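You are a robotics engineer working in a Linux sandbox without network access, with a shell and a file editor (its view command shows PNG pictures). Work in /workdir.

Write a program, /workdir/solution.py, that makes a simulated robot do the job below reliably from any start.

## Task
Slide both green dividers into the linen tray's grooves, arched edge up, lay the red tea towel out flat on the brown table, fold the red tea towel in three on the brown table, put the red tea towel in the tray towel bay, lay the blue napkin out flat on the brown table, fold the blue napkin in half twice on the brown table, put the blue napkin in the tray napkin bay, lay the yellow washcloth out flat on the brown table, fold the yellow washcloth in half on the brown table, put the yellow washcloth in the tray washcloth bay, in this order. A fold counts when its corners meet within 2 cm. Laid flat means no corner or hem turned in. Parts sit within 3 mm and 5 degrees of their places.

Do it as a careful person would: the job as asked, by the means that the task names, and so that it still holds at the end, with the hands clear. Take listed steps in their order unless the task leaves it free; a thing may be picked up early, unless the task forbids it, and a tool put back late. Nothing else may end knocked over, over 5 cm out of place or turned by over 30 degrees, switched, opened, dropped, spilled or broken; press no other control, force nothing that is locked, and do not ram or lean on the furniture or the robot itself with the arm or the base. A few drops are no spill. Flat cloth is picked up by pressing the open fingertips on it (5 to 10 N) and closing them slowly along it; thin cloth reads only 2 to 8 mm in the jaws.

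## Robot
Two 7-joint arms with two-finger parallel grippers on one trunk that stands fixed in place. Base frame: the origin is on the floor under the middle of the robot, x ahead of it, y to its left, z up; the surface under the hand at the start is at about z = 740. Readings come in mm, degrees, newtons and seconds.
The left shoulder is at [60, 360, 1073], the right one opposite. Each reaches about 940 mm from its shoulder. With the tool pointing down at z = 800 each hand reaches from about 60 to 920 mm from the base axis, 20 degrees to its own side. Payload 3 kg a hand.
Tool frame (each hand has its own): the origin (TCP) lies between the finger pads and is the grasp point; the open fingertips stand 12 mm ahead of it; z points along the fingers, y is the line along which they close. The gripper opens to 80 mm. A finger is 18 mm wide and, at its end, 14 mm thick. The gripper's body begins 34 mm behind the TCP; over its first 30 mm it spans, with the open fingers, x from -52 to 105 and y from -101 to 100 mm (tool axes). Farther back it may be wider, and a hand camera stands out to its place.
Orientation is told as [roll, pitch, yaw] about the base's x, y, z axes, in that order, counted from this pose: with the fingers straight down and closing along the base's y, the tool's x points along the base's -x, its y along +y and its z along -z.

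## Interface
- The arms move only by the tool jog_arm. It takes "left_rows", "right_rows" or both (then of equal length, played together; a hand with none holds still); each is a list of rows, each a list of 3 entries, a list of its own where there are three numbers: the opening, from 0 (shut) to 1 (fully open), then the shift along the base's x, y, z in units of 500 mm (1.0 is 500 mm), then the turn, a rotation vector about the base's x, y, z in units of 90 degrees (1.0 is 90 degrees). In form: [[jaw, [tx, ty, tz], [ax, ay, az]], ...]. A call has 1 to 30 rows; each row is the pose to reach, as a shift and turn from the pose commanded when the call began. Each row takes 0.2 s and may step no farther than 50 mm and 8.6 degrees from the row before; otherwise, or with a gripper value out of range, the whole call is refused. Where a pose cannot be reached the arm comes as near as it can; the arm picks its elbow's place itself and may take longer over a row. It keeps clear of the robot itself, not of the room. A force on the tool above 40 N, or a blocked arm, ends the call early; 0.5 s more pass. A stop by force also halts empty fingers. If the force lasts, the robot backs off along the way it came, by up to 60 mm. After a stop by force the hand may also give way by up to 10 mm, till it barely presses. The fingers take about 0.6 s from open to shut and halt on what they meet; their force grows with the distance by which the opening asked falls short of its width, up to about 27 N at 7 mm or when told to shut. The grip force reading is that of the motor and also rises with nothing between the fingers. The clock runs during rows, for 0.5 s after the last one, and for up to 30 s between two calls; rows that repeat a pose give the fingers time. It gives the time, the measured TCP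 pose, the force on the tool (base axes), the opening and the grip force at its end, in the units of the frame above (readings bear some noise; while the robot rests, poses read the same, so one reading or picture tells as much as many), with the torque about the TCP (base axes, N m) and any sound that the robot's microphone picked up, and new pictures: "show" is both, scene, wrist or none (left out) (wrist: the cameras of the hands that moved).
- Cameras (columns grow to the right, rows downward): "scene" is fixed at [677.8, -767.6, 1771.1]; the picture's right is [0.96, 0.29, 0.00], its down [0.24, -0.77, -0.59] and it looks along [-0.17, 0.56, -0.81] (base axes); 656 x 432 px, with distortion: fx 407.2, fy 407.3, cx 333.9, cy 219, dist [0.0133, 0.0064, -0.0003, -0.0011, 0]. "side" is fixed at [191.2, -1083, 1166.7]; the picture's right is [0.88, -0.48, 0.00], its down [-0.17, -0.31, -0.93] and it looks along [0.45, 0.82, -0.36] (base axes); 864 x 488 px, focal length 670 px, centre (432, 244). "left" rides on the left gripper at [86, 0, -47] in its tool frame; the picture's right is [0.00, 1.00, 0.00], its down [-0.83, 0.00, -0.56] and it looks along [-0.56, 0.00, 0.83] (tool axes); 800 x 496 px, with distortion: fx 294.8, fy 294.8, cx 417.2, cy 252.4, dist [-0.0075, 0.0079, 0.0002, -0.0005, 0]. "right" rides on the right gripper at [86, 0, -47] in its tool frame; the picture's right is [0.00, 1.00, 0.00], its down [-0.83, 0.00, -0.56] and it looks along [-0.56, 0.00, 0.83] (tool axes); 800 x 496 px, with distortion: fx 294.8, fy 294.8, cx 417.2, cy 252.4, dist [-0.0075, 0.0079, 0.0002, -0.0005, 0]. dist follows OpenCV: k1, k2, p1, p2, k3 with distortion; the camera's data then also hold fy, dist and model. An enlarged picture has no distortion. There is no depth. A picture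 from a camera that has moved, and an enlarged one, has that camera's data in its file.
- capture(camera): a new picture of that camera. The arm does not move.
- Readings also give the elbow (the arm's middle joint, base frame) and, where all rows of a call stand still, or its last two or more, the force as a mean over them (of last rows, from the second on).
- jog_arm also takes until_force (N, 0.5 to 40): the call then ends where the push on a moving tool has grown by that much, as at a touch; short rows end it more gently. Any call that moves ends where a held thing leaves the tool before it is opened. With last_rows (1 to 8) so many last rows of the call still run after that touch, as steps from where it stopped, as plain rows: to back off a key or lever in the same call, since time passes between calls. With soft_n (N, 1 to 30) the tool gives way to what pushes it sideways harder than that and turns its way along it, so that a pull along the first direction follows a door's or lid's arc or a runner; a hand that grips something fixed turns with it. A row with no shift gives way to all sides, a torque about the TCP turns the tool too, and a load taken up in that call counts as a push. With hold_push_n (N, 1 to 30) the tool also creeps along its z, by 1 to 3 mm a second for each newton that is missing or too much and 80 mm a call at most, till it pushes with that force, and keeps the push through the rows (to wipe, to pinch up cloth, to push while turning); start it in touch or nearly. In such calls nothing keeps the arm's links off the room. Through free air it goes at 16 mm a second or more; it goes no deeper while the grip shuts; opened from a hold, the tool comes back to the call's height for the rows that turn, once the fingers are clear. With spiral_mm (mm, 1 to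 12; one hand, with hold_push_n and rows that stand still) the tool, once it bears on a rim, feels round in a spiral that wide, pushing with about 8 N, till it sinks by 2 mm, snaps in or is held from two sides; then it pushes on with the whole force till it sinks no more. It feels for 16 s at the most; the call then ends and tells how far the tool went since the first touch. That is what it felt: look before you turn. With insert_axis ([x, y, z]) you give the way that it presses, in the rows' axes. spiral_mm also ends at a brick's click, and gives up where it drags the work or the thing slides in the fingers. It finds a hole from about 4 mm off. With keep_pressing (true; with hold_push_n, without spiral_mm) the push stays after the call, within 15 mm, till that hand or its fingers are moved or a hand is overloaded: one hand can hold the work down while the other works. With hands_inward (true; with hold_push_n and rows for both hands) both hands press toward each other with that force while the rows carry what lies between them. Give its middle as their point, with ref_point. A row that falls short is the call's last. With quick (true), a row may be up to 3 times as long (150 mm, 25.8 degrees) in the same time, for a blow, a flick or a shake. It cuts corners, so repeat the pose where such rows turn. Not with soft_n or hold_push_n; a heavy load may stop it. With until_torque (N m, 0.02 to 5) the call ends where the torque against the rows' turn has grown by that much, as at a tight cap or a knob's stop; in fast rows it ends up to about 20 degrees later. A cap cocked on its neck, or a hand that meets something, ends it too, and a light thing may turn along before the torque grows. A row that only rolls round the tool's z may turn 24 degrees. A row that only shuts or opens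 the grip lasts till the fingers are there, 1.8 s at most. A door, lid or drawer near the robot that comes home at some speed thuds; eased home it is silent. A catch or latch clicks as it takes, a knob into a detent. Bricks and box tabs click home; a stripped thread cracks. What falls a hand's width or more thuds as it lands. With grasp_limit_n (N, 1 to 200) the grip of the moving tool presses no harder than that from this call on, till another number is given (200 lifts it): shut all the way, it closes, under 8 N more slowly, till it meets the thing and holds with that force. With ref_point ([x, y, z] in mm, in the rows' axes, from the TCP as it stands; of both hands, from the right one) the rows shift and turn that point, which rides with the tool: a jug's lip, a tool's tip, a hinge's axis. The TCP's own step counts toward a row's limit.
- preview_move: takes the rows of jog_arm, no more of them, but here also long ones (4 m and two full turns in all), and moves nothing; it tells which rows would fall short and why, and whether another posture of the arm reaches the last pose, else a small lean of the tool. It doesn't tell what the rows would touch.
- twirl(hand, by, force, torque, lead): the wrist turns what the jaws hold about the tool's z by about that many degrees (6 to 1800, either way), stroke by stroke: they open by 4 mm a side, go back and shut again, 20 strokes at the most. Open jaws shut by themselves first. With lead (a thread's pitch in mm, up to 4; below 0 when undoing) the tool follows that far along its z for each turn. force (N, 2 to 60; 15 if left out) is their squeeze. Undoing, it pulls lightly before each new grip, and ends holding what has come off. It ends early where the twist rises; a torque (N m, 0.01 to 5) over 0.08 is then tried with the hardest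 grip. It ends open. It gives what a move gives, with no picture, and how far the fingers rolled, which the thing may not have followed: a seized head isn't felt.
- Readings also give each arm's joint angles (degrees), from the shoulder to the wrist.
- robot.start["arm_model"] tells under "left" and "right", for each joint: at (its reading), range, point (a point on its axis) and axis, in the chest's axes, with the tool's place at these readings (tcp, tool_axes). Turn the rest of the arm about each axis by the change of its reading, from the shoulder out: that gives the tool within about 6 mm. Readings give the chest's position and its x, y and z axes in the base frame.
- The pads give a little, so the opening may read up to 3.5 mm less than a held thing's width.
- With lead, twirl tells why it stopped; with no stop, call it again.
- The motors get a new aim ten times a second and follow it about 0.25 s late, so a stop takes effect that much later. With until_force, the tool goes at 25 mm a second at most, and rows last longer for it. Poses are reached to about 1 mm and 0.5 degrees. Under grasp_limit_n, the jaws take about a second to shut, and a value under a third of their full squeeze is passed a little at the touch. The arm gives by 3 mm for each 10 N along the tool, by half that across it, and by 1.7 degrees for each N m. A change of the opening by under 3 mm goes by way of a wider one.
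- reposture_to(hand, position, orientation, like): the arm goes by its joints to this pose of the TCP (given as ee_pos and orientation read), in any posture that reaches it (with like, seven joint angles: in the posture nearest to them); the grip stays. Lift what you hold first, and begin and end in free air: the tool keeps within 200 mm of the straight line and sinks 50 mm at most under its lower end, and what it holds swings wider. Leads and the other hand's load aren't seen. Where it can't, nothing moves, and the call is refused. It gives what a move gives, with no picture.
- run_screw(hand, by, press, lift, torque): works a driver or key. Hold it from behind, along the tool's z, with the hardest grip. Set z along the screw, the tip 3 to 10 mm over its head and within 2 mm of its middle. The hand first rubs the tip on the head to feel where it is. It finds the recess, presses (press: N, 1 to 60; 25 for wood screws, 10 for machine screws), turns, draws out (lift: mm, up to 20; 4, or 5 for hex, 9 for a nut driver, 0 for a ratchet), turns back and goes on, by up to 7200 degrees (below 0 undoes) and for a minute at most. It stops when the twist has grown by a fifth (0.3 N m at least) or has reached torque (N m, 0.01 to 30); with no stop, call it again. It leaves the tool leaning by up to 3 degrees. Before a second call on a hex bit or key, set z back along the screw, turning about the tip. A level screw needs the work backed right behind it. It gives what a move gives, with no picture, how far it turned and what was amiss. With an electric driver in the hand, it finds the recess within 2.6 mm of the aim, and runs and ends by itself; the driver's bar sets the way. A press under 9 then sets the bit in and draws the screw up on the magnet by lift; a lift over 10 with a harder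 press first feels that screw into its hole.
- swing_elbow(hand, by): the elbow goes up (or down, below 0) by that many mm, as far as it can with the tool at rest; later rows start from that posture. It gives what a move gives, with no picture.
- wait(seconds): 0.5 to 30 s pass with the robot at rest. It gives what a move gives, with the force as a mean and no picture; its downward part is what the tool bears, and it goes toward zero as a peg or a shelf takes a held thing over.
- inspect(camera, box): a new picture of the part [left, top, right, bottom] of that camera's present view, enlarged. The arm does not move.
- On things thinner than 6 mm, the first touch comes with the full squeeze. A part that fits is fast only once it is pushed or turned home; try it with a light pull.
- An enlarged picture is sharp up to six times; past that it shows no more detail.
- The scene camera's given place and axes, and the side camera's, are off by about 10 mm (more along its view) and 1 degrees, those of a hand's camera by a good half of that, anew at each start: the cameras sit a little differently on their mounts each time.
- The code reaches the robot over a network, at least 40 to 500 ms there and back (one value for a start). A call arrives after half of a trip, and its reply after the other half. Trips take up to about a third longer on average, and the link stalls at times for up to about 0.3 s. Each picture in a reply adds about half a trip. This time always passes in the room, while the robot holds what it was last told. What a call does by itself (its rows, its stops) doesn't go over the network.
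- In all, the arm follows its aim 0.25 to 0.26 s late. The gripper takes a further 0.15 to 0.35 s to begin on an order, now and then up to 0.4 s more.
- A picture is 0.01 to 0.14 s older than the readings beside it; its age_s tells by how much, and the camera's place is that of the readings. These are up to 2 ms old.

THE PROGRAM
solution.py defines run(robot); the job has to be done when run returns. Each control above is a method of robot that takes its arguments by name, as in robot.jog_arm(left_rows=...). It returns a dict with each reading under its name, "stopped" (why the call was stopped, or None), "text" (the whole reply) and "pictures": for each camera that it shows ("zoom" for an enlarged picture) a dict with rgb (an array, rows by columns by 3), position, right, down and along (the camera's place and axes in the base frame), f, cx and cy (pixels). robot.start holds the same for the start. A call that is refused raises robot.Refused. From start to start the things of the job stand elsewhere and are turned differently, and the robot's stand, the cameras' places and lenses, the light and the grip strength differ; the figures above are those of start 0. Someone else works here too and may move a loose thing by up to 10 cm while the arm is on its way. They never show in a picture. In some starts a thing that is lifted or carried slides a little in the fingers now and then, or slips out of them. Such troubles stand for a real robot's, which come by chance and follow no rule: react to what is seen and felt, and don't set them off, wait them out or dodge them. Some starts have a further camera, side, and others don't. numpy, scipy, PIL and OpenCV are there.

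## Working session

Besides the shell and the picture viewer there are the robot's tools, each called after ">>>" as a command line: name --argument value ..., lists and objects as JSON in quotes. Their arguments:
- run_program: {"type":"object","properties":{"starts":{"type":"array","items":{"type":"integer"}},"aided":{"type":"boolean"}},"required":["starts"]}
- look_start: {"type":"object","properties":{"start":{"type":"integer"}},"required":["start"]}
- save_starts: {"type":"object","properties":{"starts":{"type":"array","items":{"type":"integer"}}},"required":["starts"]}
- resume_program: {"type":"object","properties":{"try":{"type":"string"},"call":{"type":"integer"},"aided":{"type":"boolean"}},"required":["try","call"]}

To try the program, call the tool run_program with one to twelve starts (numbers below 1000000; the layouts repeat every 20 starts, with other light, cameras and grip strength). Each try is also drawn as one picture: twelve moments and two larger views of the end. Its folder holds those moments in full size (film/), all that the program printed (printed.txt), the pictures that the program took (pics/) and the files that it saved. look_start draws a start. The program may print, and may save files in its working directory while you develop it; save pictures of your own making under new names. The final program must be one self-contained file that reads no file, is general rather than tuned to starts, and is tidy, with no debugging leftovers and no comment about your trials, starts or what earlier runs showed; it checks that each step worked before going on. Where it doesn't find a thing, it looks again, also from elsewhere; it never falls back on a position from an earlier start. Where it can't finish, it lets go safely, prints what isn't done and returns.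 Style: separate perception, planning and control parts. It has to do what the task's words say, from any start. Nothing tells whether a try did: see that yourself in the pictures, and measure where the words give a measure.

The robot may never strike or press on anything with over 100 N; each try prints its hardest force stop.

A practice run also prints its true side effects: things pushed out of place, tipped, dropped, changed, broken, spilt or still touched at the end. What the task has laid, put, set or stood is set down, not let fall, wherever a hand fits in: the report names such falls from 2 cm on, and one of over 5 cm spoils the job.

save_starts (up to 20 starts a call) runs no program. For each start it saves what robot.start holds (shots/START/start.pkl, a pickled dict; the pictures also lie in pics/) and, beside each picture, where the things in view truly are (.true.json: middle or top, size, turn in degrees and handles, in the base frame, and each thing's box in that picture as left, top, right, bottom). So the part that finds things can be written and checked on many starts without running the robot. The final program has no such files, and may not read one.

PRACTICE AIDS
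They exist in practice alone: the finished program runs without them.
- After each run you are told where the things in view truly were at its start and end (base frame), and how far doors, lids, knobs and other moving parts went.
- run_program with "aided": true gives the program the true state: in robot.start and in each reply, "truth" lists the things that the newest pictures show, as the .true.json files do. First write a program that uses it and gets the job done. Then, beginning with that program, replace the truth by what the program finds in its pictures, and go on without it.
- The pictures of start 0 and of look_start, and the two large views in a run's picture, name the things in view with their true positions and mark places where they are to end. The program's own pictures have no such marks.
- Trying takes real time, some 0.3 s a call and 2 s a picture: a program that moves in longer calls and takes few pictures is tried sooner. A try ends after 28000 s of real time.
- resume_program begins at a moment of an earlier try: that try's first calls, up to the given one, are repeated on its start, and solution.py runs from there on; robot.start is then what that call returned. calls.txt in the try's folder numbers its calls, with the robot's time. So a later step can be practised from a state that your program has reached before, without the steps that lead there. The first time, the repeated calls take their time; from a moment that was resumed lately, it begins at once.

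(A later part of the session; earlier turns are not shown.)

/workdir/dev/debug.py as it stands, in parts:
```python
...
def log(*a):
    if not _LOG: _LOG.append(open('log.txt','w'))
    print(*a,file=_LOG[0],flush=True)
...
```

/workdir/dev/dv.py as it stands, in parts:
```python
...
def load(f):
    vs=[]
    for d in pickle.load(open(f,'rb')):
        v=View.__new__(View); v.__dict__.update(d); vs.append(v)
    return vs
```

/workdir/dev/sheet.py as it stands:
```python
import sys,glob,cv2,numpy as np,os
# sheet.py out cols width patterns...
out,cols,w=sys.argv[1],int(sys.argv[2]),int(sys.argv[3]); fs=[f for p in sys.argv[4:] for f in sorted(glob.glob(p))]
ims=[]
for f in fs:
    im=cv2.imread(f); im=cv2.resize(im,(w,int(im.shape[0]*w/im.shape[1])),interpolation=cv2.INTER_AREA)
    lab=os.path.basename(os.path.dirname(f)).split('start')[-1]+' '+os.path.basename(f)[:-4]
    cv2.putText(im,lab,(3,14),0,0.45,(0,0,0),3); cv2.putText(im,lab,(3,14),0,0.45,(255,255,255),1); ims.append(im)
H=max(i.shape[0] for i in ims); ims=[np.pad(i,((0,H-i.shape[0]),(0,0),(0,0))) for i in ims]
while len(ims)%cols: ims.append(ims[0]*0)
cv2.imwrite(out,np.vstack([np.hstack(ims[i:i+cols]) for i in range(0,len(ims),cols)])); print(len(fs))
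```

View /workdir/v/a.png

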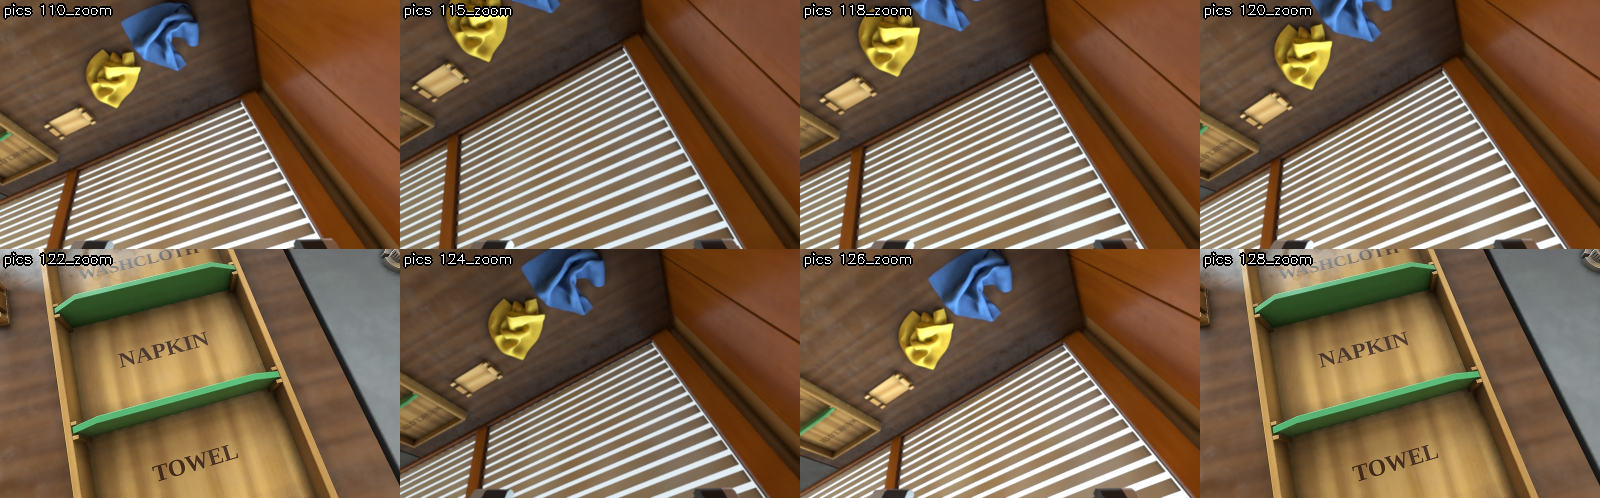

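```bash
cd /workdir && grep -m1 "out of reach" runs/009_start0/log.txt | cut -c170-500; python3 - <<'EOF'
import pickle
s=pickle.load(open('/workdir/shots/0/start.pkl','rb'))
m=s['arm_model']['right']
print(type(m), m.keys() if isinstance(m,dict) else '')
print(str(m)[:1500]); print([k for k in s])
EOF
for s in 2 3 4 8 10; do echo "== $s"; sed -n '/^scene/,$p' runs/009_start$s/log.txt | grep "LOOK\|PINCH\|reach\|STOP\|TRUTH" | cut -c1-175 | uniq | head -34; done
```

```text
each, approached as far as the arm canrow 3 (row 3: the arm would meet the robot's body; short by 10.0 mm and 7.0 degrees)
<class 'dict'> dict_keys(['at', 'range', 'point', 'axis', 'slides', 'tcp', 'tool_axes'])
{'at': [15.58, -5.97, 5.4, 131.23, 0.69, 54.72, 20.53], 'range': [[-164.0, 164.0], [-99.0, 99.0], [-164.0, 164.0], [6.0, 174.0], [-164.0, 164.0], [-33.0, 179.0], [-209.0, 119.0]], 'point': [[60.0, -360.0, 0.0], [60.0, -360.0, 0.0], [28.3, -368.8, 314.3], [104.9, -339.4, 322.8], [442.7, -211.7, 168.4], [442.7, -211.7, 168.4], [525.1, -180.8, 61.4]], 'axis': [[0.0, 0.0, 1.0], [-0.2686, 0.9633, 0.0], [-0.1002, -0.0279, 0.9946], [-0.3576, 0.9338, -0.0098], [0.7643, 0.2866, -0.5776], [-0.3511, 0.9363, 0.0], [0.0, 0.0, -1.0]], 'slides': [False, False, False, False, False, False, False], 'tcp': [525.1, -180.8, -38.6], 'tool_axes': [[-1.0, -0.0004, 0.0], [-0.0004, 1.0, 0.0], [0.0, 0.0, -1.0]]}
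['stopped', 'text', 't', 'left_ee_pos', 'left_orientation', 'left_contact_force', 'left_ft_torque', 'left_gripper_width', 'left_finger_force', 'left_joint angles', 'left_elbow', 'right_ee_pos', 'right_orientation', 'right_contact_force', 'right_ft_torque', 'right_gripper_width', 'right_finger_force', 'right_joint angles', 'right_elbow', 'chest position', 'chest axes', 'pictures', 'arm_model']
== 2
[54] work<view_of t=112.0  l:[444.7,403.7,1104.0][0.4,5.3,0.1] F[-0.4  0.8  0.9] w80.0 r:[389.5,-479.8,985.3][0.1,39.8,145.5] F[0.9 1.2 0.5] w80.0 right hand out of reach, app
   LOOK blue area 0.378 sides [212, 125, 193, 124] true [0.82, 0.0, 0.1, 0.01] hems [0.05, 0.0, 0.0] at [681.1 347.2]
[56] work<pinch t=114.1  l:[460.1,400.1,1088.2][0.3,5.3,-6.2] F[ 0.6 -0.3  0.2] w36.6 r:[389.2,-480.7,985.5][0.1,39.8,145.0] F[ 0.  -0.2  0.8] w80.0 right hand out of reach, a
   PINCH shift False [36.6]
[59] work<view_of t=117.8  l:[472.5,395.3,1196.0][0.1,6.3,-5.7] F[ 1.3 -0.2 -0.7] w80.0 r:[390.5,-481.3,985.4][0.1,39.8,144.5] F[-0.6 -0.1  0.6] w80.0 right hand out of reach,
   LOOK blue area 0.373 sides [209, 124, 193, 123] true [0.75, 0.0, 0.1, 0.0] hems [0.03, 0.01, 0.0] at [680.9 346.5]
[61] work<pinch t=119.9  l:[487.1,392.0,1171.8][0.2,5.7,-12.3] F[-0.1  0.5 -0.4] w36.5 r:[390.8,-481.8,985.7][-0.2,39.4,143.3] F[ 0.1  0.1 -0.6] w80.0 right hand out of reach,
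   PINCH shift False [36.5]
[64] work<view_of t=123.7  l:[498.6,389.2,1273.7][0.1,7.1,-11.5] F[-0.3  1.4 -0.2] w79.8 r:[390.7,-481.8,985.6][-0.2,39.4,143.3] F[ 0.3  0.9 -0.3] w80.0 right hand out of reac
   LOOK blue area 0.371 sides [214, 124, 192, 116] true [0.85, 0.0, 0.19, 0.08] hems [0.06, 0.0, 0.0] at [680.7 345.8]
[66] work<pinch t=125.7  l:[509.5,385.7,1242.5][0.1,6.7,-17.4] F[-0.8  0.1  0.2] w36.1 r:[390.8,-481.7,985.5][-0.2,39.4,142.8] F[0.  0.8 0.4] w80.0 right hand out of reach, ap
   PINCH shift False [36.1]
[69] work<view_of t=129.4  l:[512.9,382.7,1338.2][0.2,7.6,-16.0] F[-0.6 -0.7 -0.5] w80.0 r:[390.9,-482.5,986.3][-0.5,39.1,142.3] F[ 0.1 -0.4  0.2] w80.0 right hand out of reac
   LOOK red area 0.178 sides [214, 96, 151, 82] true [0.0, 0.0, 0.0, 0.0] hems [0.0, 0.0, 0.0] at [448.9 332.3]
[71] work<pinch t=131.7  l:[505.6,378.1,1303.3][0.0,7.3,-21.8] F[-0.8 -0.6 -0.3] w35.7 r:[391.0,-482.4,986.3][-0.5,39.1,142.3] F[0.1 0.6 0.1] w80.0 right hand out of reach, ap
   PINCH shift False [35.7]
[74] work<view_of t=135.5  l:[507.7,372.4,1395.2][0.0,8.5,-20.1] F[-0.9  0.4 -0.9] w79.7 r:[391.0,-482.4,986.3][-0.5,39.1,142.3] F[-0.5  0.9 -0.2] w80.0 right hand out of reac
   LOOK red area 0.179 sides [214, 97, 152, 81] true [0.0, 0.0, 0.0, 0.0] hems [0.0, 0.0, 0.0] at [448.9 332.8]
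[76] work<pinch t=137.6  l:[501.9,368.8,1353.9][0.0,8.0,-25.7] F[0.4 0.5 0.5] w36.2 r:[391.1,-482.3,986.3][-0.5,39.1,142.3] F[ 0.1 -1.1  0.4] w80.0 right hand out of reach, ap
   PINCH shift False [36.2]
[79] work<view_of t=141.3  l:[503.7,367.6,1440.4][2.7,4.2,-23.2] F[-0.2 -0.2  0.8] w79.9 r:[391.1,-482.5,986.3][-0.5,39.1,142.3] F[ 0.  -0.3  0.3] w80.0 right hand out of reac
   LOOK red area 0.176 sides [212, 95, 151, 83] true [0.0, 0.0, 0.0, 0.0] hems [0.0] at [449.2 331.5]
[81] work<pinch t=143.3  l:[498.7,362.5,1397.0][2.3,3.6,-28.1] F[-0.9  0.1 -0.9] w35.8 r:[391.1,-482.4,986.2][-0.5,39.1,142.3] F[ 0.5  0.9 -0.2] w80.0 right hand out of reach,
   PINCH shift False [35.8]
[84] work<view_of t=147.1  l:[510.0,347.8,1481.6][7.7,-4.6,-26.1] F[ 0.  -0.7  0.1] w79.9 r:[391.1,-482.4,986.2][-0.5,39.1,142.3] F[-0.6  0.  -0.2] w80.0 right hand out of rea
   LOOK yellow area 0.425 sides [175, 91, 194, 130] true [0.0, 0.67, 0.0, 0.08] hems [0.11, 0.0, 0.0] at [730.3 112.8]
[86] work<pinch t=149.3  l:[521.6,340.1,1438.6][6.9,-4.7,-22.2] F[-1.  -0.4  0.8] w35.6 r:[391.0,-482.3,986.3][-0.5,39.1,142.3] F[-0.9 -0.8 -0.4] w80.0 right hand out of reach
   PINCH trail False [35.6]
[89] work<view_of t=153.3  l:[529.8,339.8,1521.2][11.4,-16.5,-21.5] F[ 0.1 -0.1  0.7] w79.7 r:[391.0,-482.4,986.3][-0.5,39.1,142.3] F[ 0.2 -0.8 -0.4] w80.0 right hand out of r
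[91] work<view_of t=154.7  l:[536.9,340.6,1494.3][10.7,-13.9,-19.4] F[-0.1  1.  -0.3] w79.7 r:[390.7,-482.4,986.4][-0.5,39.1,142.3] F[-0.5 -0.6  0. ] w80.0 right hand out of r
   LOOK blue area 0.368 sides [213, 123, 193, 113] true [0.76, 0.0, 0.34, 0.02] hems [0.05, 0.0, 0.0] at [681.5 344.6]
[93] work<pinch t=156.8  l:[546.5,341.6,1449.6][9.7,-12.7,-24.2] F[ 1.1 -0.2 -0.6] w36.3 r:[391.1,-482.5,986.2][-0.5,39.1,142.3] F[ 0.3  0.3 -0.1] w80.0 right hand out of reac
   PINCH shift False [36.3]
[96] work<view_of t=160.7  l:[552.4,341.5,1528.8][13.4,-20.3,-23.6] F[ 0.2  0.6 -0.2] w80.0 r:[391.1,-482.3,986.3][-0.5,39.1,142.3] F[-0.2  0.4  0. ] w80.0 right hand out of r
== 3
   LOOK blue area 0.384 sides [216, 125, 198, 121] true [0.87, 0.0, 0.4, 0.04] hems [0.09, 0.0, 0.0] at [679.1 346.8]
   PINCH shift True [1.9]
   LOOK red area 0.181 sides [205, 99, 100, 156] true [0.0, 0.0, 0.22, 0.3] hems [0.02, 0.0, 0.0] at [445.1 333.8]
   PINCH trail True [2.4]
   LOOK yellow area 0.423 sides [124, 147, 199, 133] true [0.0, 0.87, 0.01, 0.11] hems [0.17, 0.0, 0.0] at [726.3 116.2]
   PINCH shift True [7.0]
   LOOK red area 0.308 sides [343, 109, 413, 70] true [0.03, 0.98, 0.32, 0.34] hems [0.35, 0.09, 0.06] at [422.5 124.2]
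   PINCH spread False [25.7, 26.0]
   LOOK red area 0.304 sides [349, 107, 406, 48] true [0.02, 0.83, 0.77, 0.01] hems [0.34, 0.12, 0.05] at [422.4 121.2]
   PINCH spread False [25.9, 26.1]
   LOOK red area 0.303 sides [350, 102, 399, 50] true [0.03, 0.17, 0.81, 0.0] hems [0.26, 0.15, 0.04] at [422.  121.9]
   PINCH spread False [26.0, 25.8]
   LOOK red area 0.300 sides [342, 101, 395, 50] true [0.02, 0.22, 0.9, 0.0] hems [0.2, 0.14, 0.04] at [421.  120.1]
   PINCH trail False [26.0]
   LOOK red area 0.299 sides [339, 102, 394, 47] true [0.03, 0.23, 0.81, 0.0] hems [0.15, 0.11, 0.03] at [420.3 119.5]
   PINCH trail False [26.2]
   LOOK red area 0.298 sides [337, 102, 393, 46] true [0.03, 0.23, 0.92, 0.0] hems [0.13, 0.1, 0.03] at [420.  118.3]
   PINCH trail False [26.0]
   LOOK red area 0.295 sides [332, 101, 390, 45] true [0.02, 0.23, 0.84, 0.0] hems [0.08, 0.07, 0.02] at [419.4 116.8]
   PINCH trail False [26.3]
   LOOK red area 0.294 sides [329, 101, 388, 46] true [0.03, 0.23, 0.84, 0.0] hems [0.05, 0.05, 0.02] at [418.7 116. ]
   PINCH trail False [26.2]
== 4
   LOOK red area 0.180 sides [204, 100, 100, 154] true [0.0, 0.0, 0.25, 0.03] hems [0.0, 0.0, 0.0] at [396.7 384.2]
   PINCH shift True [7.0]
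   LOOK blue area 0.384 sides [214, 126, 198, 122] true [0.87, 0.0, 0.36, 0.03] hems [0.08, 0.0, 0.0] at [630.4 397.2]
   PINCH trail False [26.0]
   LOOK blue area 0.397 sides [215, 121, 204, 122] true [0.82, 0.0, 0.35, 0.02] hems [0.1, 0.0, 0.0] at [630.7 394.7]
   PINCH trail False [26.0]
   LOOK blue area 0.396 sides [215, 215, 148, 122] true [0.82, 0.0, 0.29, 0.02] hems [0.11, 0.0, 0.0] at [630.4 393.9]
   PINCH trail False [26.1]
   LOOK blue area 0.396 sides [216, 215, 152, 122] true [0.82, 0.01, 0.39, 0.02] hems [0.09, 0.0, 0.0] at [630.4 393.8]
   PINCH trail False [26.0]
   LOOK blue area 0.393 sides [217, 216, 155, 122] true [0.83, 0.1, 0.33, 0.06] hems [0.1, 0.01, 0.0] at [629.7 393.5]
   PINCH trail False [26.1]
   LOOK blue area 0.392 sides [216, 214, 159, 122] true [0.84, 0.17, 0.33, 0.02] hems [0.11, 0.01, 0.0] at [629.2 393.1]
   PINCH trail False [25.9]
   LOOK blue area 0.391 sides [216, 215, 162, 122] true [0.82, 0.21, 0.33, 0.04] hems [0.11, 0.02, 0.0] at [628.8 392.7]
   PINCH trail False [26.0]
   LOOK blue area 0.390 sides [217, 213, 166, 122] true [0.84, 0.22, 0.31, 0.03] hems [0.11, 0.03, 0.0] at [628.2 392.4]
   PINCH trail False [25.7]
   LOOK blue area 0.396 sides [217, 216, 166, 122] true [1.0, 0.2, 0.3, 0.02] hems [0.11, 0.02, 0.0] at [627.  391.3]
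   PINCH trail True [1.7]
   LOOK yellow area 0.431 sides [125, 149, 202, 137] true [0.0, 0.82, 0.07, 0.14] hems [0.19, 0.0, 0.0] at [677.1 167.5]
   PINCH shift True [8.4]
== 8
[58] work<view_of t=112.8  l:[443.5,404.2,1102.3][0.4,5.4,0.3] F[ 0.  -0.5  0.1] w80.0 r:[389.1,-482.6,985.6][-0.2,39.9,144.9] F[ 0.1 -0.7 -0.1] w79.8 right hand out of reach,
   LOOK blue area 0.375 sides [208, 125, 195, 131] true [0.81, 0.0, 0.06, 0.0] hems [0.03, 0.02, 0.0] at [682.1 346.1]
[60] work<pinch t=114.9  l:[460.8,397.8,1085.2][-0.1,5.0,-6.7] F[ 0.3  0.  -0.3] w40.1 r:[389.6,-482.9,985.4][-0.2,39.9,144.4] F[-0.5  0.  -0.6] w79.8 right hand out of reach,
   PINCH shift False [40.1]
[63] work<view_of t=118.5  l:[471.9,394.4,1194.9][0.1,6.4,-6.2] F[ 0.2 -0.2  0.1] w80.0 r:[390.2,-483.7,985.3][-0.5,39.4,143.2] F[ 0.3  0.2 -0.2] w79.8 right hand out of reach
   LOOK blue area 0.366 sides [213, 125, 194, 113] true [0.85, 0.0, 0.08, 0.0] hems [0.01, 0.0, 0.0] at [681.3 345. ]
[65] work<pinch t=120.3  l:[487.4,392.3,1169.1][0.2,5.9,-12.8] F[ 0.   0.2 -0.9] w40.1 r:[390.0,-482.9,986.0][-0.4,39.4,143.2] F[-0.1 -0.5 -1.2] w79.8 right hand out of reach,
   PINCH shift False [40.1]
[68] work<view_of t=123.9  l:[498.4,388.7,1269.5][-0.1,7.0,-11.8] F[-1.1 -0.5  0.6] w80.0 r:[389.8,-483.1,986.0][-0.5,39.4,142.7] F[ 0.5 -0.2 -0.4] w79.8 right hand out of rea
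   LOOK blue area 0.365 sides [212, 124, 194, 116] true [0.82, 0.0, 0.16, 0.0] hems [0.01, 0.0, 0.0] at [680.6 344.9]
[70] work<pinch t=125.8  l:[510.5,385.1,1238.2][-0.2,6.5,-18.0] F[-0.3  0.5  0.4] w40.0 r:[389.9,-483.1,986.0][0.1,39.2,142.6] F[-0.2  0.3 -0.1] w79.8 right hand out of reach,
   PINCH shift False [40.0]
[73] work<view_of t=129.4  l:[511.2,382.6,1337.2][-0.1,7.7,-16.6] F[ 0.  -0.4 -0.3] w80.1 r:[390.4,-484.0,985.9][-0.1,38.8,142.4] F[-0.6  1.3 -0.9] w79.8 right hand out of rea
   LOOK red area 0.178 sides [213, 98, 152, 82] true [0.0, 0.0, 0.0, 0.0] hems [0.0, 0.0, 0.0] at [448.3 332.2]
[75] work<pinch t=131.3  l:[504.8,377.0,1304.5][0.0,7.2,-22.1] F[0.4 0.4 0.1] w40.1 r:[390.5,-483.9,985.9][-0.1,38.8,142.4] F[-0.4  0.5  0. ] w79.8 right hand out of reach, ap
   PINCH shift False [40.1]
[78] work<view_of t=135.0  l:[507.8,374.9,1394.7][0.1,8.4,-20.2] F[-0.3  0.2 -0.1] w80.1 r:[390.3,-483.8,986.1][-0.1,38.8,142.4] F[ 0.1 -0.1  0.1] w79.8 right hand out of reac
   LOOK red area 0.179 sides [213, 97, 96, 162] true [0.0, 0.0, 0.18, 0.0] hems [0.0, 0.0, 0.0] at [448.1 333.1]
[80] work<pinch t=136.9  l:[501.2,371.9,1355.7][0.2,7.8,-25.6] F[-0.1  0.7 -0.3] w40.1 r:[390.5,-483.7,986.4][-0.1,38.8,142.4] F[-0.3 -0.4  0.2] w79.8 right hand out of reach,
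   PINCH shift False [40.1]
[83] work<view_of t=140.4  l:[503.6,366.9,1441.0][2.6,4.1,-23.7] F[0.1 0.5 1. ] w80.1 r:[390.4,-483.9,986.4][-0.1,38.8,142.4] F[-0.1  0.4  0.5] w79.8 right hand out of reach, 
   LOOK red area 0.177 sides [212, 97, 97, 161] true [0.0, 0.0, 0.11, 0.0] hems [0.0, 0.0] at [448.8 332. ]
[85] work<pinch t=142.4  l:[499.2,364.4,1396.7][2.6,4.0,-28.5] F[ 0.1 -0.3 -0.1] w40.2 r:[390.6,-483.5,986.4][-0.1,38.8,142.4] F[ 0.6 -0.5  0.2] w79.8 right hand out of reach,
   PINCH shift False [40.2]
[88] work<view_of t=146.1  l:[512.9,348.6,1479.5][7.4,-4.6,-26.4] F[-1.2  0.1 -0.3] w79.7 r:[390.4,-483.9,986.4][-0.1,38.8,142.4] F[ 0.6 -1.1  0. ] w79.8 right hand out of rea
   LOOK yellow area 0.431 sides [172, 99, 200, 132] true [0.0, 0.85, 0.0, 0.13] hems [0.16, 0.0, 0.0] at [730.  112.9]
[90] work<pinch t=148.0  l:[523.9,337.9,1438.3][7.1,-4.4,-22.8] F[-0.8 -0.4 -0.3] w40.0 r:[390.5,-483.8,986.4][-0.1,38.8,142.4] F[-0.5  0.   0.5] w79.8 right hand out of reach
   PINCH trail False [40.0]
[93] work<view_of t=151.5  l:[527.5,339.3,1516.5][11.7,-16.3,-21.7] F[-0.7  0.9  0.3] w79.8 r:[390.5,-483.8,986.4][-0.1,38.8,142.4] F[-0.3 -0.2 -0.6] w79.8 right hand out of r
[95] work<view_of t=152.9  l:[538.5,338.9,1488.8][10.5,-13.6,-19.5] F[-0.5  0.2  0.6] w79.8 r:[390.6,-483.8,986.3][-0.1,38.8,142.4] F[-0.3 -0.3  0.4] w79.8 right hand out of r
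   LOOK blue area 0.363 sides [208, 124, 194, 116] true [0.81, 0.0, 0.23, 0.0] hems [0.01, 0.0, 0.0] at [680.7 344.1]
[97] work<pinch t=155.0  l:[547.3,342.0,1441.6][9.7,-12.5,-24.8] F[-0.8  0.6  0.2] w40.2 r:[390.5,-483.7,986.4][-0.1,38.8,142.4] F[-0.9  0.5 -0.4] w79.8 right hand out of reac
   PINCH shift False [40.2]
[100] work<view_of t=158.6  l:[552.3,342.3,1527.1][13.4,-20.3,-24.0] F[-0.3 -0.3 -0.7] w80.1 r:[390.5,-483.7,986.4][-0.1,38.8,142.4] F[0.6 0.5 0.8] w79.8 right hand out of rea
== 10
   LOOK red area 0.184 sides [215, 100, 101, 152] true [0.0, 0.0, 0.37, 0.09] hems [0.0, 0.0, 0.0] at [447.  336.1]
   PINCH shift True [3.6]
   LOOK blue area 0.386 sides [216, 126, 198, 122] true [0.83, 0.0, 0.38, 0.06] hems [0.08, 0.0, 0.0] at [681.2 348.7]
   PINCH trail True [1.5]
   LOOK yellow area 0.426 sides [147, 118, 194, 132] true [0.0, 0.65, 0.02, 0.17] hems [0.1, 0.0, 0.0] at [728.4 117.7]
   PINCH shift True [10.6]
   LOOK blue area 0.351 sides [318, 107, 287, 13] true [0.13, 0.0, 0.0, 0.0] hems [0.02, 0.01, 0.0] at [422.2  94.4]
   PINCH spread True [2.1, 6.7]
[99] spread<open_out t=233.5 unti STOP in row 4 (left hand): the force on the tool changed by as much as w l:[778.2,271.6,1061.3][6.9,34.5,-167.9] F[ 1.  -3.5 -0.4] w2.1 r:[77
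[102] let_go<let_go t=241.1  l:[324.4,271.6,794.9][-0.1,0.1,-169.7] F[ 0.2 -0.6  0.8] w36.1 r:[325.1,-31.4,810.4][-0.3,0.0,30.2] F[ 0.2  0.4 -0.4] w36.0 left hand out of reach
[103] work<view_of t=242.5  l:[326.9,269.6,798.7][-0.1,0.4,-167.9] F[-0.2 -1.1  1. ] w79.8 r:[324.5,-52.8,823.4][-0.3,0.0,30.4] F[ 0.4 -0.3 -0.7] w80.1 left hand out of reach,
[105] work<view_of t=243.9  l:[326.8,270.0,798.7][-0.1,0.4,-167.9] F[-0.1  0.1 -0.2] w79.8 r:[325.1,-72.9,836.0][-0.3,-0.1,31.3] F[-0.2  0.6 -0.4] w80.1 left hand out of reach
[107] work<view_of t=245.8  l:[326.9,269.5,798.8][-0.1,0.4,-167.9] F[ 0.1 -0.5  0.2] w79.8 r:[322.6,-110.4,858.2][-0.1,0.1,32.4] F[-0.2  0.2 -0.4] w80.1 left hand out of reach
[109] work<view_of t=247.3  l:[326.9,269.5,798.8][-0.1,0.4,-167.9] F[-0.4  0.3 -0.2] w79.8 r:[320.4,-127.3,868.7][-0.2,0.3,33.3] F[ 0.3 -0.2  0.1] w80.1 left hand out of reach
[111] work<view_of t=249.0  l:[326.9,269.5,798.8][-0.1,0.4,-167.9] F[-0.3 -0.2  0.5] w79.8 r:[318.9,-144.0,880.0][-0.2,0.3,33.8] F[1.5 0.  0.1] w80.1 left hand out of reach, a
[113] work<view_of t=250.5  l:[327.0,269.8,798.6][-0.1,0.4,-167.9] F[ 0.   0.2 -0.5] w79.8 r:[316.5,-179.3,900.9][-0.2,0.2,34.8] F[ 1.  -0.3  0. ] w80.1 left hand out of reach
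[115] work<view_of t=252.1  l:[327.1,270.3,798.8][-0.1,0.4,-167.9] F[ 0.4  0.4 -1. ] w79.8 r:[315.8,-193.9,910.4][-0.2,0.2,35.4] F[ 0.4  0.3 -0.2] w80.1 left hand out of reach
```

```bash
cd /workdir && sed -n '/^scene/,$p' runs/009_start4/log.txt | sed -n '2,24p' | cut -c1-150; grep -m1 "left hand out of reach" runs/009_start10/log.txt | cut -c200-420; grep -n "" runs/009_start4/calls.txt | sed -n '70,72p' | cut -c1-900
```

```text
[65] work<view_of t=152.5  l:[474.0,390.6,1163.0][0.2,24.2,-0.1] F[-0.4  0.9  0.1] w79.9 r:[298.2,-478.6,1088.8][-0.1,0.0,45.1] F[-0.1 -0.2 -0.1] w79.
[66] inspect view_of<look
   LOOK red area 0.180 sides [204, 100, 100, 154] true [0.0, 0.0, 0.25, 0.03] hems [0.0, 0.0, 0.0] at [396.7 384.2]
[67] work<pinch t=156.8  l:[387.5,406.2,883.2][0.1,0.0,-90.1] F[0.  0.2 0.7] w26.2
[68] pinch<shift t=158.9  l:[387.0,407.7,761.9][0.2,0.1,-89.8] F[-0.7 -0.1  3. ] w26.2
[69] pinch<shift t=162.3 hold inse  l:[399.8,407.1,760.1][0.2,0.1,-89.7] F[-2.2 -1.5  7. ] w7.0
   PINCH shift True [7.0]
[70] carry<shift t=165.9  l:[405.5,544.8,776.7][0.0,-0.2,-90.1] F[-0.7 -0.5  1.3] w5.9
[71] let_go<let_go t=167.4  l:[405.6,544.8,776.3][0.0,-0.2,-90.1] F[0.2 0.7 0.7] w26.0
[72] let_go<let_go t=169.3  l:[406.8,545.5,886.1][-0.1,-0.1,-90.1] F[ 0.1 -0.3 -0.4] w26.0
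[73] work<view_of t=172.9  l:[560.6,396.3,1165.8][-0.1,19.8,-0.2] F[-1.1  0.  -0.5] w79.8
[74] inspect view_of<look
   LOOK blue area 0.384 sides [214, 126, 198, 122] true [0.87, 0.0, 0.36, 0.03] hems [0.08, 0.0, 0.0] at [630.4 397.2]
[75] work<pinch t=176.3  l:[743.2,426.7,883.7][0.0,0.1,-32.6] F[-0.3 -0.1  1.4] w25.5
[76] pinch<trail t=178.4  l:[743.8,427.5,760.7][0.0,0.1,-32.6] F[-0.3  0.3  0.4] w25.5
[77] pinch<trail t=182.0 hold inse  l:[737.7,417.8,753.5][-0.1,-0.1,-32.5] F[0.3 2.5 6.6] w0.0
[78] let_go<let_go t=183.9  l:[737.8,418.1,753.8][-0.1,-0.1,-32.5] F[ 0.  -0.3  0.4] w26.0
[79] let_go<let_go t=185.7  l:[735.5,416.3,857.3][-0.1,-0.1,-32.5] F[-0.3  0.5 -0.1] w26.0
   PINCH trail False [26.0]
[80] work<view_of t=188.7  l:[570.8,394.2,1167.6][0.2,20.1,-0.1] F[0.2 0.1 0. ] w79.6
[81] inspect view_of<look
   LOOK blue area 0.397 sides [215, 121, 204, 122] true [0.82, 0.0, 0.35, 0.02] hems [0.1, 0.0, 0.0] at [630.7 394.7]
[82] work<pinch t=192.3  l:[747.3,419.5,880.2][-0.4,0.2,-44.9] F[-0.5  0.1 -0.4] w26.4
he arm canrow 3 (row 3: joint 4 at its end (1 is at the shoulder); short by 14.0 mm and 0.0 degrees)
70:70 165.9 s jog_arm
71:71 167.4 s jog_arm
72:72 169.3 s jog_arm
```

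```bash
cd /workdir && cat > dev/ev.sh <<'EOF'
#!/bin/bash
# ev.sh run starts... : compact cloth events
r=$1; shift
for s in $@; do echo "== $s"; sed -n '/^scene/,$p' runs/${r}_start$s/log.txt | python3 -c "
import sys,re
out=[];reach=0
for l in sys.stdin:
    l=l.strip()
    if l.startswith('LOOK'):
        m=re.match(r'LOOK (\w)\w+ area (\S+) sides (\[.*?\]) true (\[.*?\]) hems \[([\d.]*)',l); a=float(m[2])
        out.append(f'{m[1]}{a:.2f}'+(m[3].replace(' ','') if a>0.85 else ''))
    elif l.startswith('PINCH'): out.append(l[6:].replace('True ','').replace(' ','').replace('False','X'))
    elif 'out of reach' in l: out.append('REACH'+l.split()[0])
    elif 'STOP' in l and 'changed by' not in l: out.append('STOP'+l.split()[0]+('force' if 'limit' in l else 'left' if 'left the' in l else '?'))
    elif l.startswith('NOTE') : out.append('{'+l[5:]+'}')
    elif 'Unfinished:' in l or 'Error' in l: out.append(l[-70:])
    m=re.search(r' t=([\d.]+)',l)
    if m: t=m[1]
print(' '.join(out)[-${W:-900}:],'t='+t)"; done
EOF
chmod +x dev/ev.sh; W=330 dev/ev.sh 009 2 8; grep -h TRUTH runs/009_start[28]/log.txt | cut -c1-220; python3 dev/sheet.py v/a.png 6 300 $(ls runs/009_start2/o*.jpg | tail -6) $(ls runs/009_start8/o*.jpg | tail -6) $(ls runs/009_start2/f*.jpg | tail -6) $(ls runs/009_start8/f*.jpg | tail -6)
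```

```text
== 2
[104] shiftX[36.5] REACH[107] REACH[109] REACH[111] REACH[113] b0.37 REACH[115] shiftX[36.1] REACH[118] REACH[120] REACH[122] r0.20 shift[5.5] y0.42 trailX[36.0] b0.38 shift[7.5] STOP[146]left y0.43 trail[1.9] STOP[155]left y0.48 trail[2.9] y0.57 spread[2.7,7.4] y1.07[257,269,259,261] turn_overX[35.6,36.0] y1.06[259,264,254,261] t=340.3
== 8
H[106] REACH[108] b0.37 REACH[110] shiftX[39.8] REACH[113] REACH[115] REACH[117] b0.37 REACH[119] shiftX[40.3] REACH[122] REACH[124] REACH[126] r0.20 shift[7.5] y0.42 trailX[40.3] b0.38 shift[2.1] y0.45 trailX[40.0] y0.46 trail[3.4] y0.64 STOP[173]left spread[4.0,2.9] y1.06[256,259,262,268] STOP[184]left turn_over[3.4,3.8] y0.57 t=367.1
   TRUTH {'centre': [465.0, 105.0, 743.0], 'corners': [[337.0, 228.0, 750.0], [331.0, -24.0, 751.0], [597.0, -24.0, 743.0], [595.0, 234.0, 743.0]], 'top_z': 751.0}
   TRUTH {'centre': [469.0, 104.0, 743.0], 'corners': [[338.0, 228.0, 750.0], [340.0, -26.0, 749.0], [602.0, -21.0, 743.0], [598.0, 230.0, 743.0]], 'top_z': 751.0}
   TRUTH {'centre': [467.0, 101.0, 743.0], 'corners': [[331.0, 222.0, 747.0], [345.0, -30.0, 744.0], [600.0, -26.0, 743.0], [596.0, 232.0, 743.0]], 'top_z': 752.0}
   TRUTH {'centre': [406.0, 97.0, 747.0], 'corners': [[316.0, 208.0, 743.0], [365.0, -36.0, 753.0], [494.0, -19.0, 744.0], [458.0, 231.0, 744.0]], 'top_z': 759.0}
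18
```

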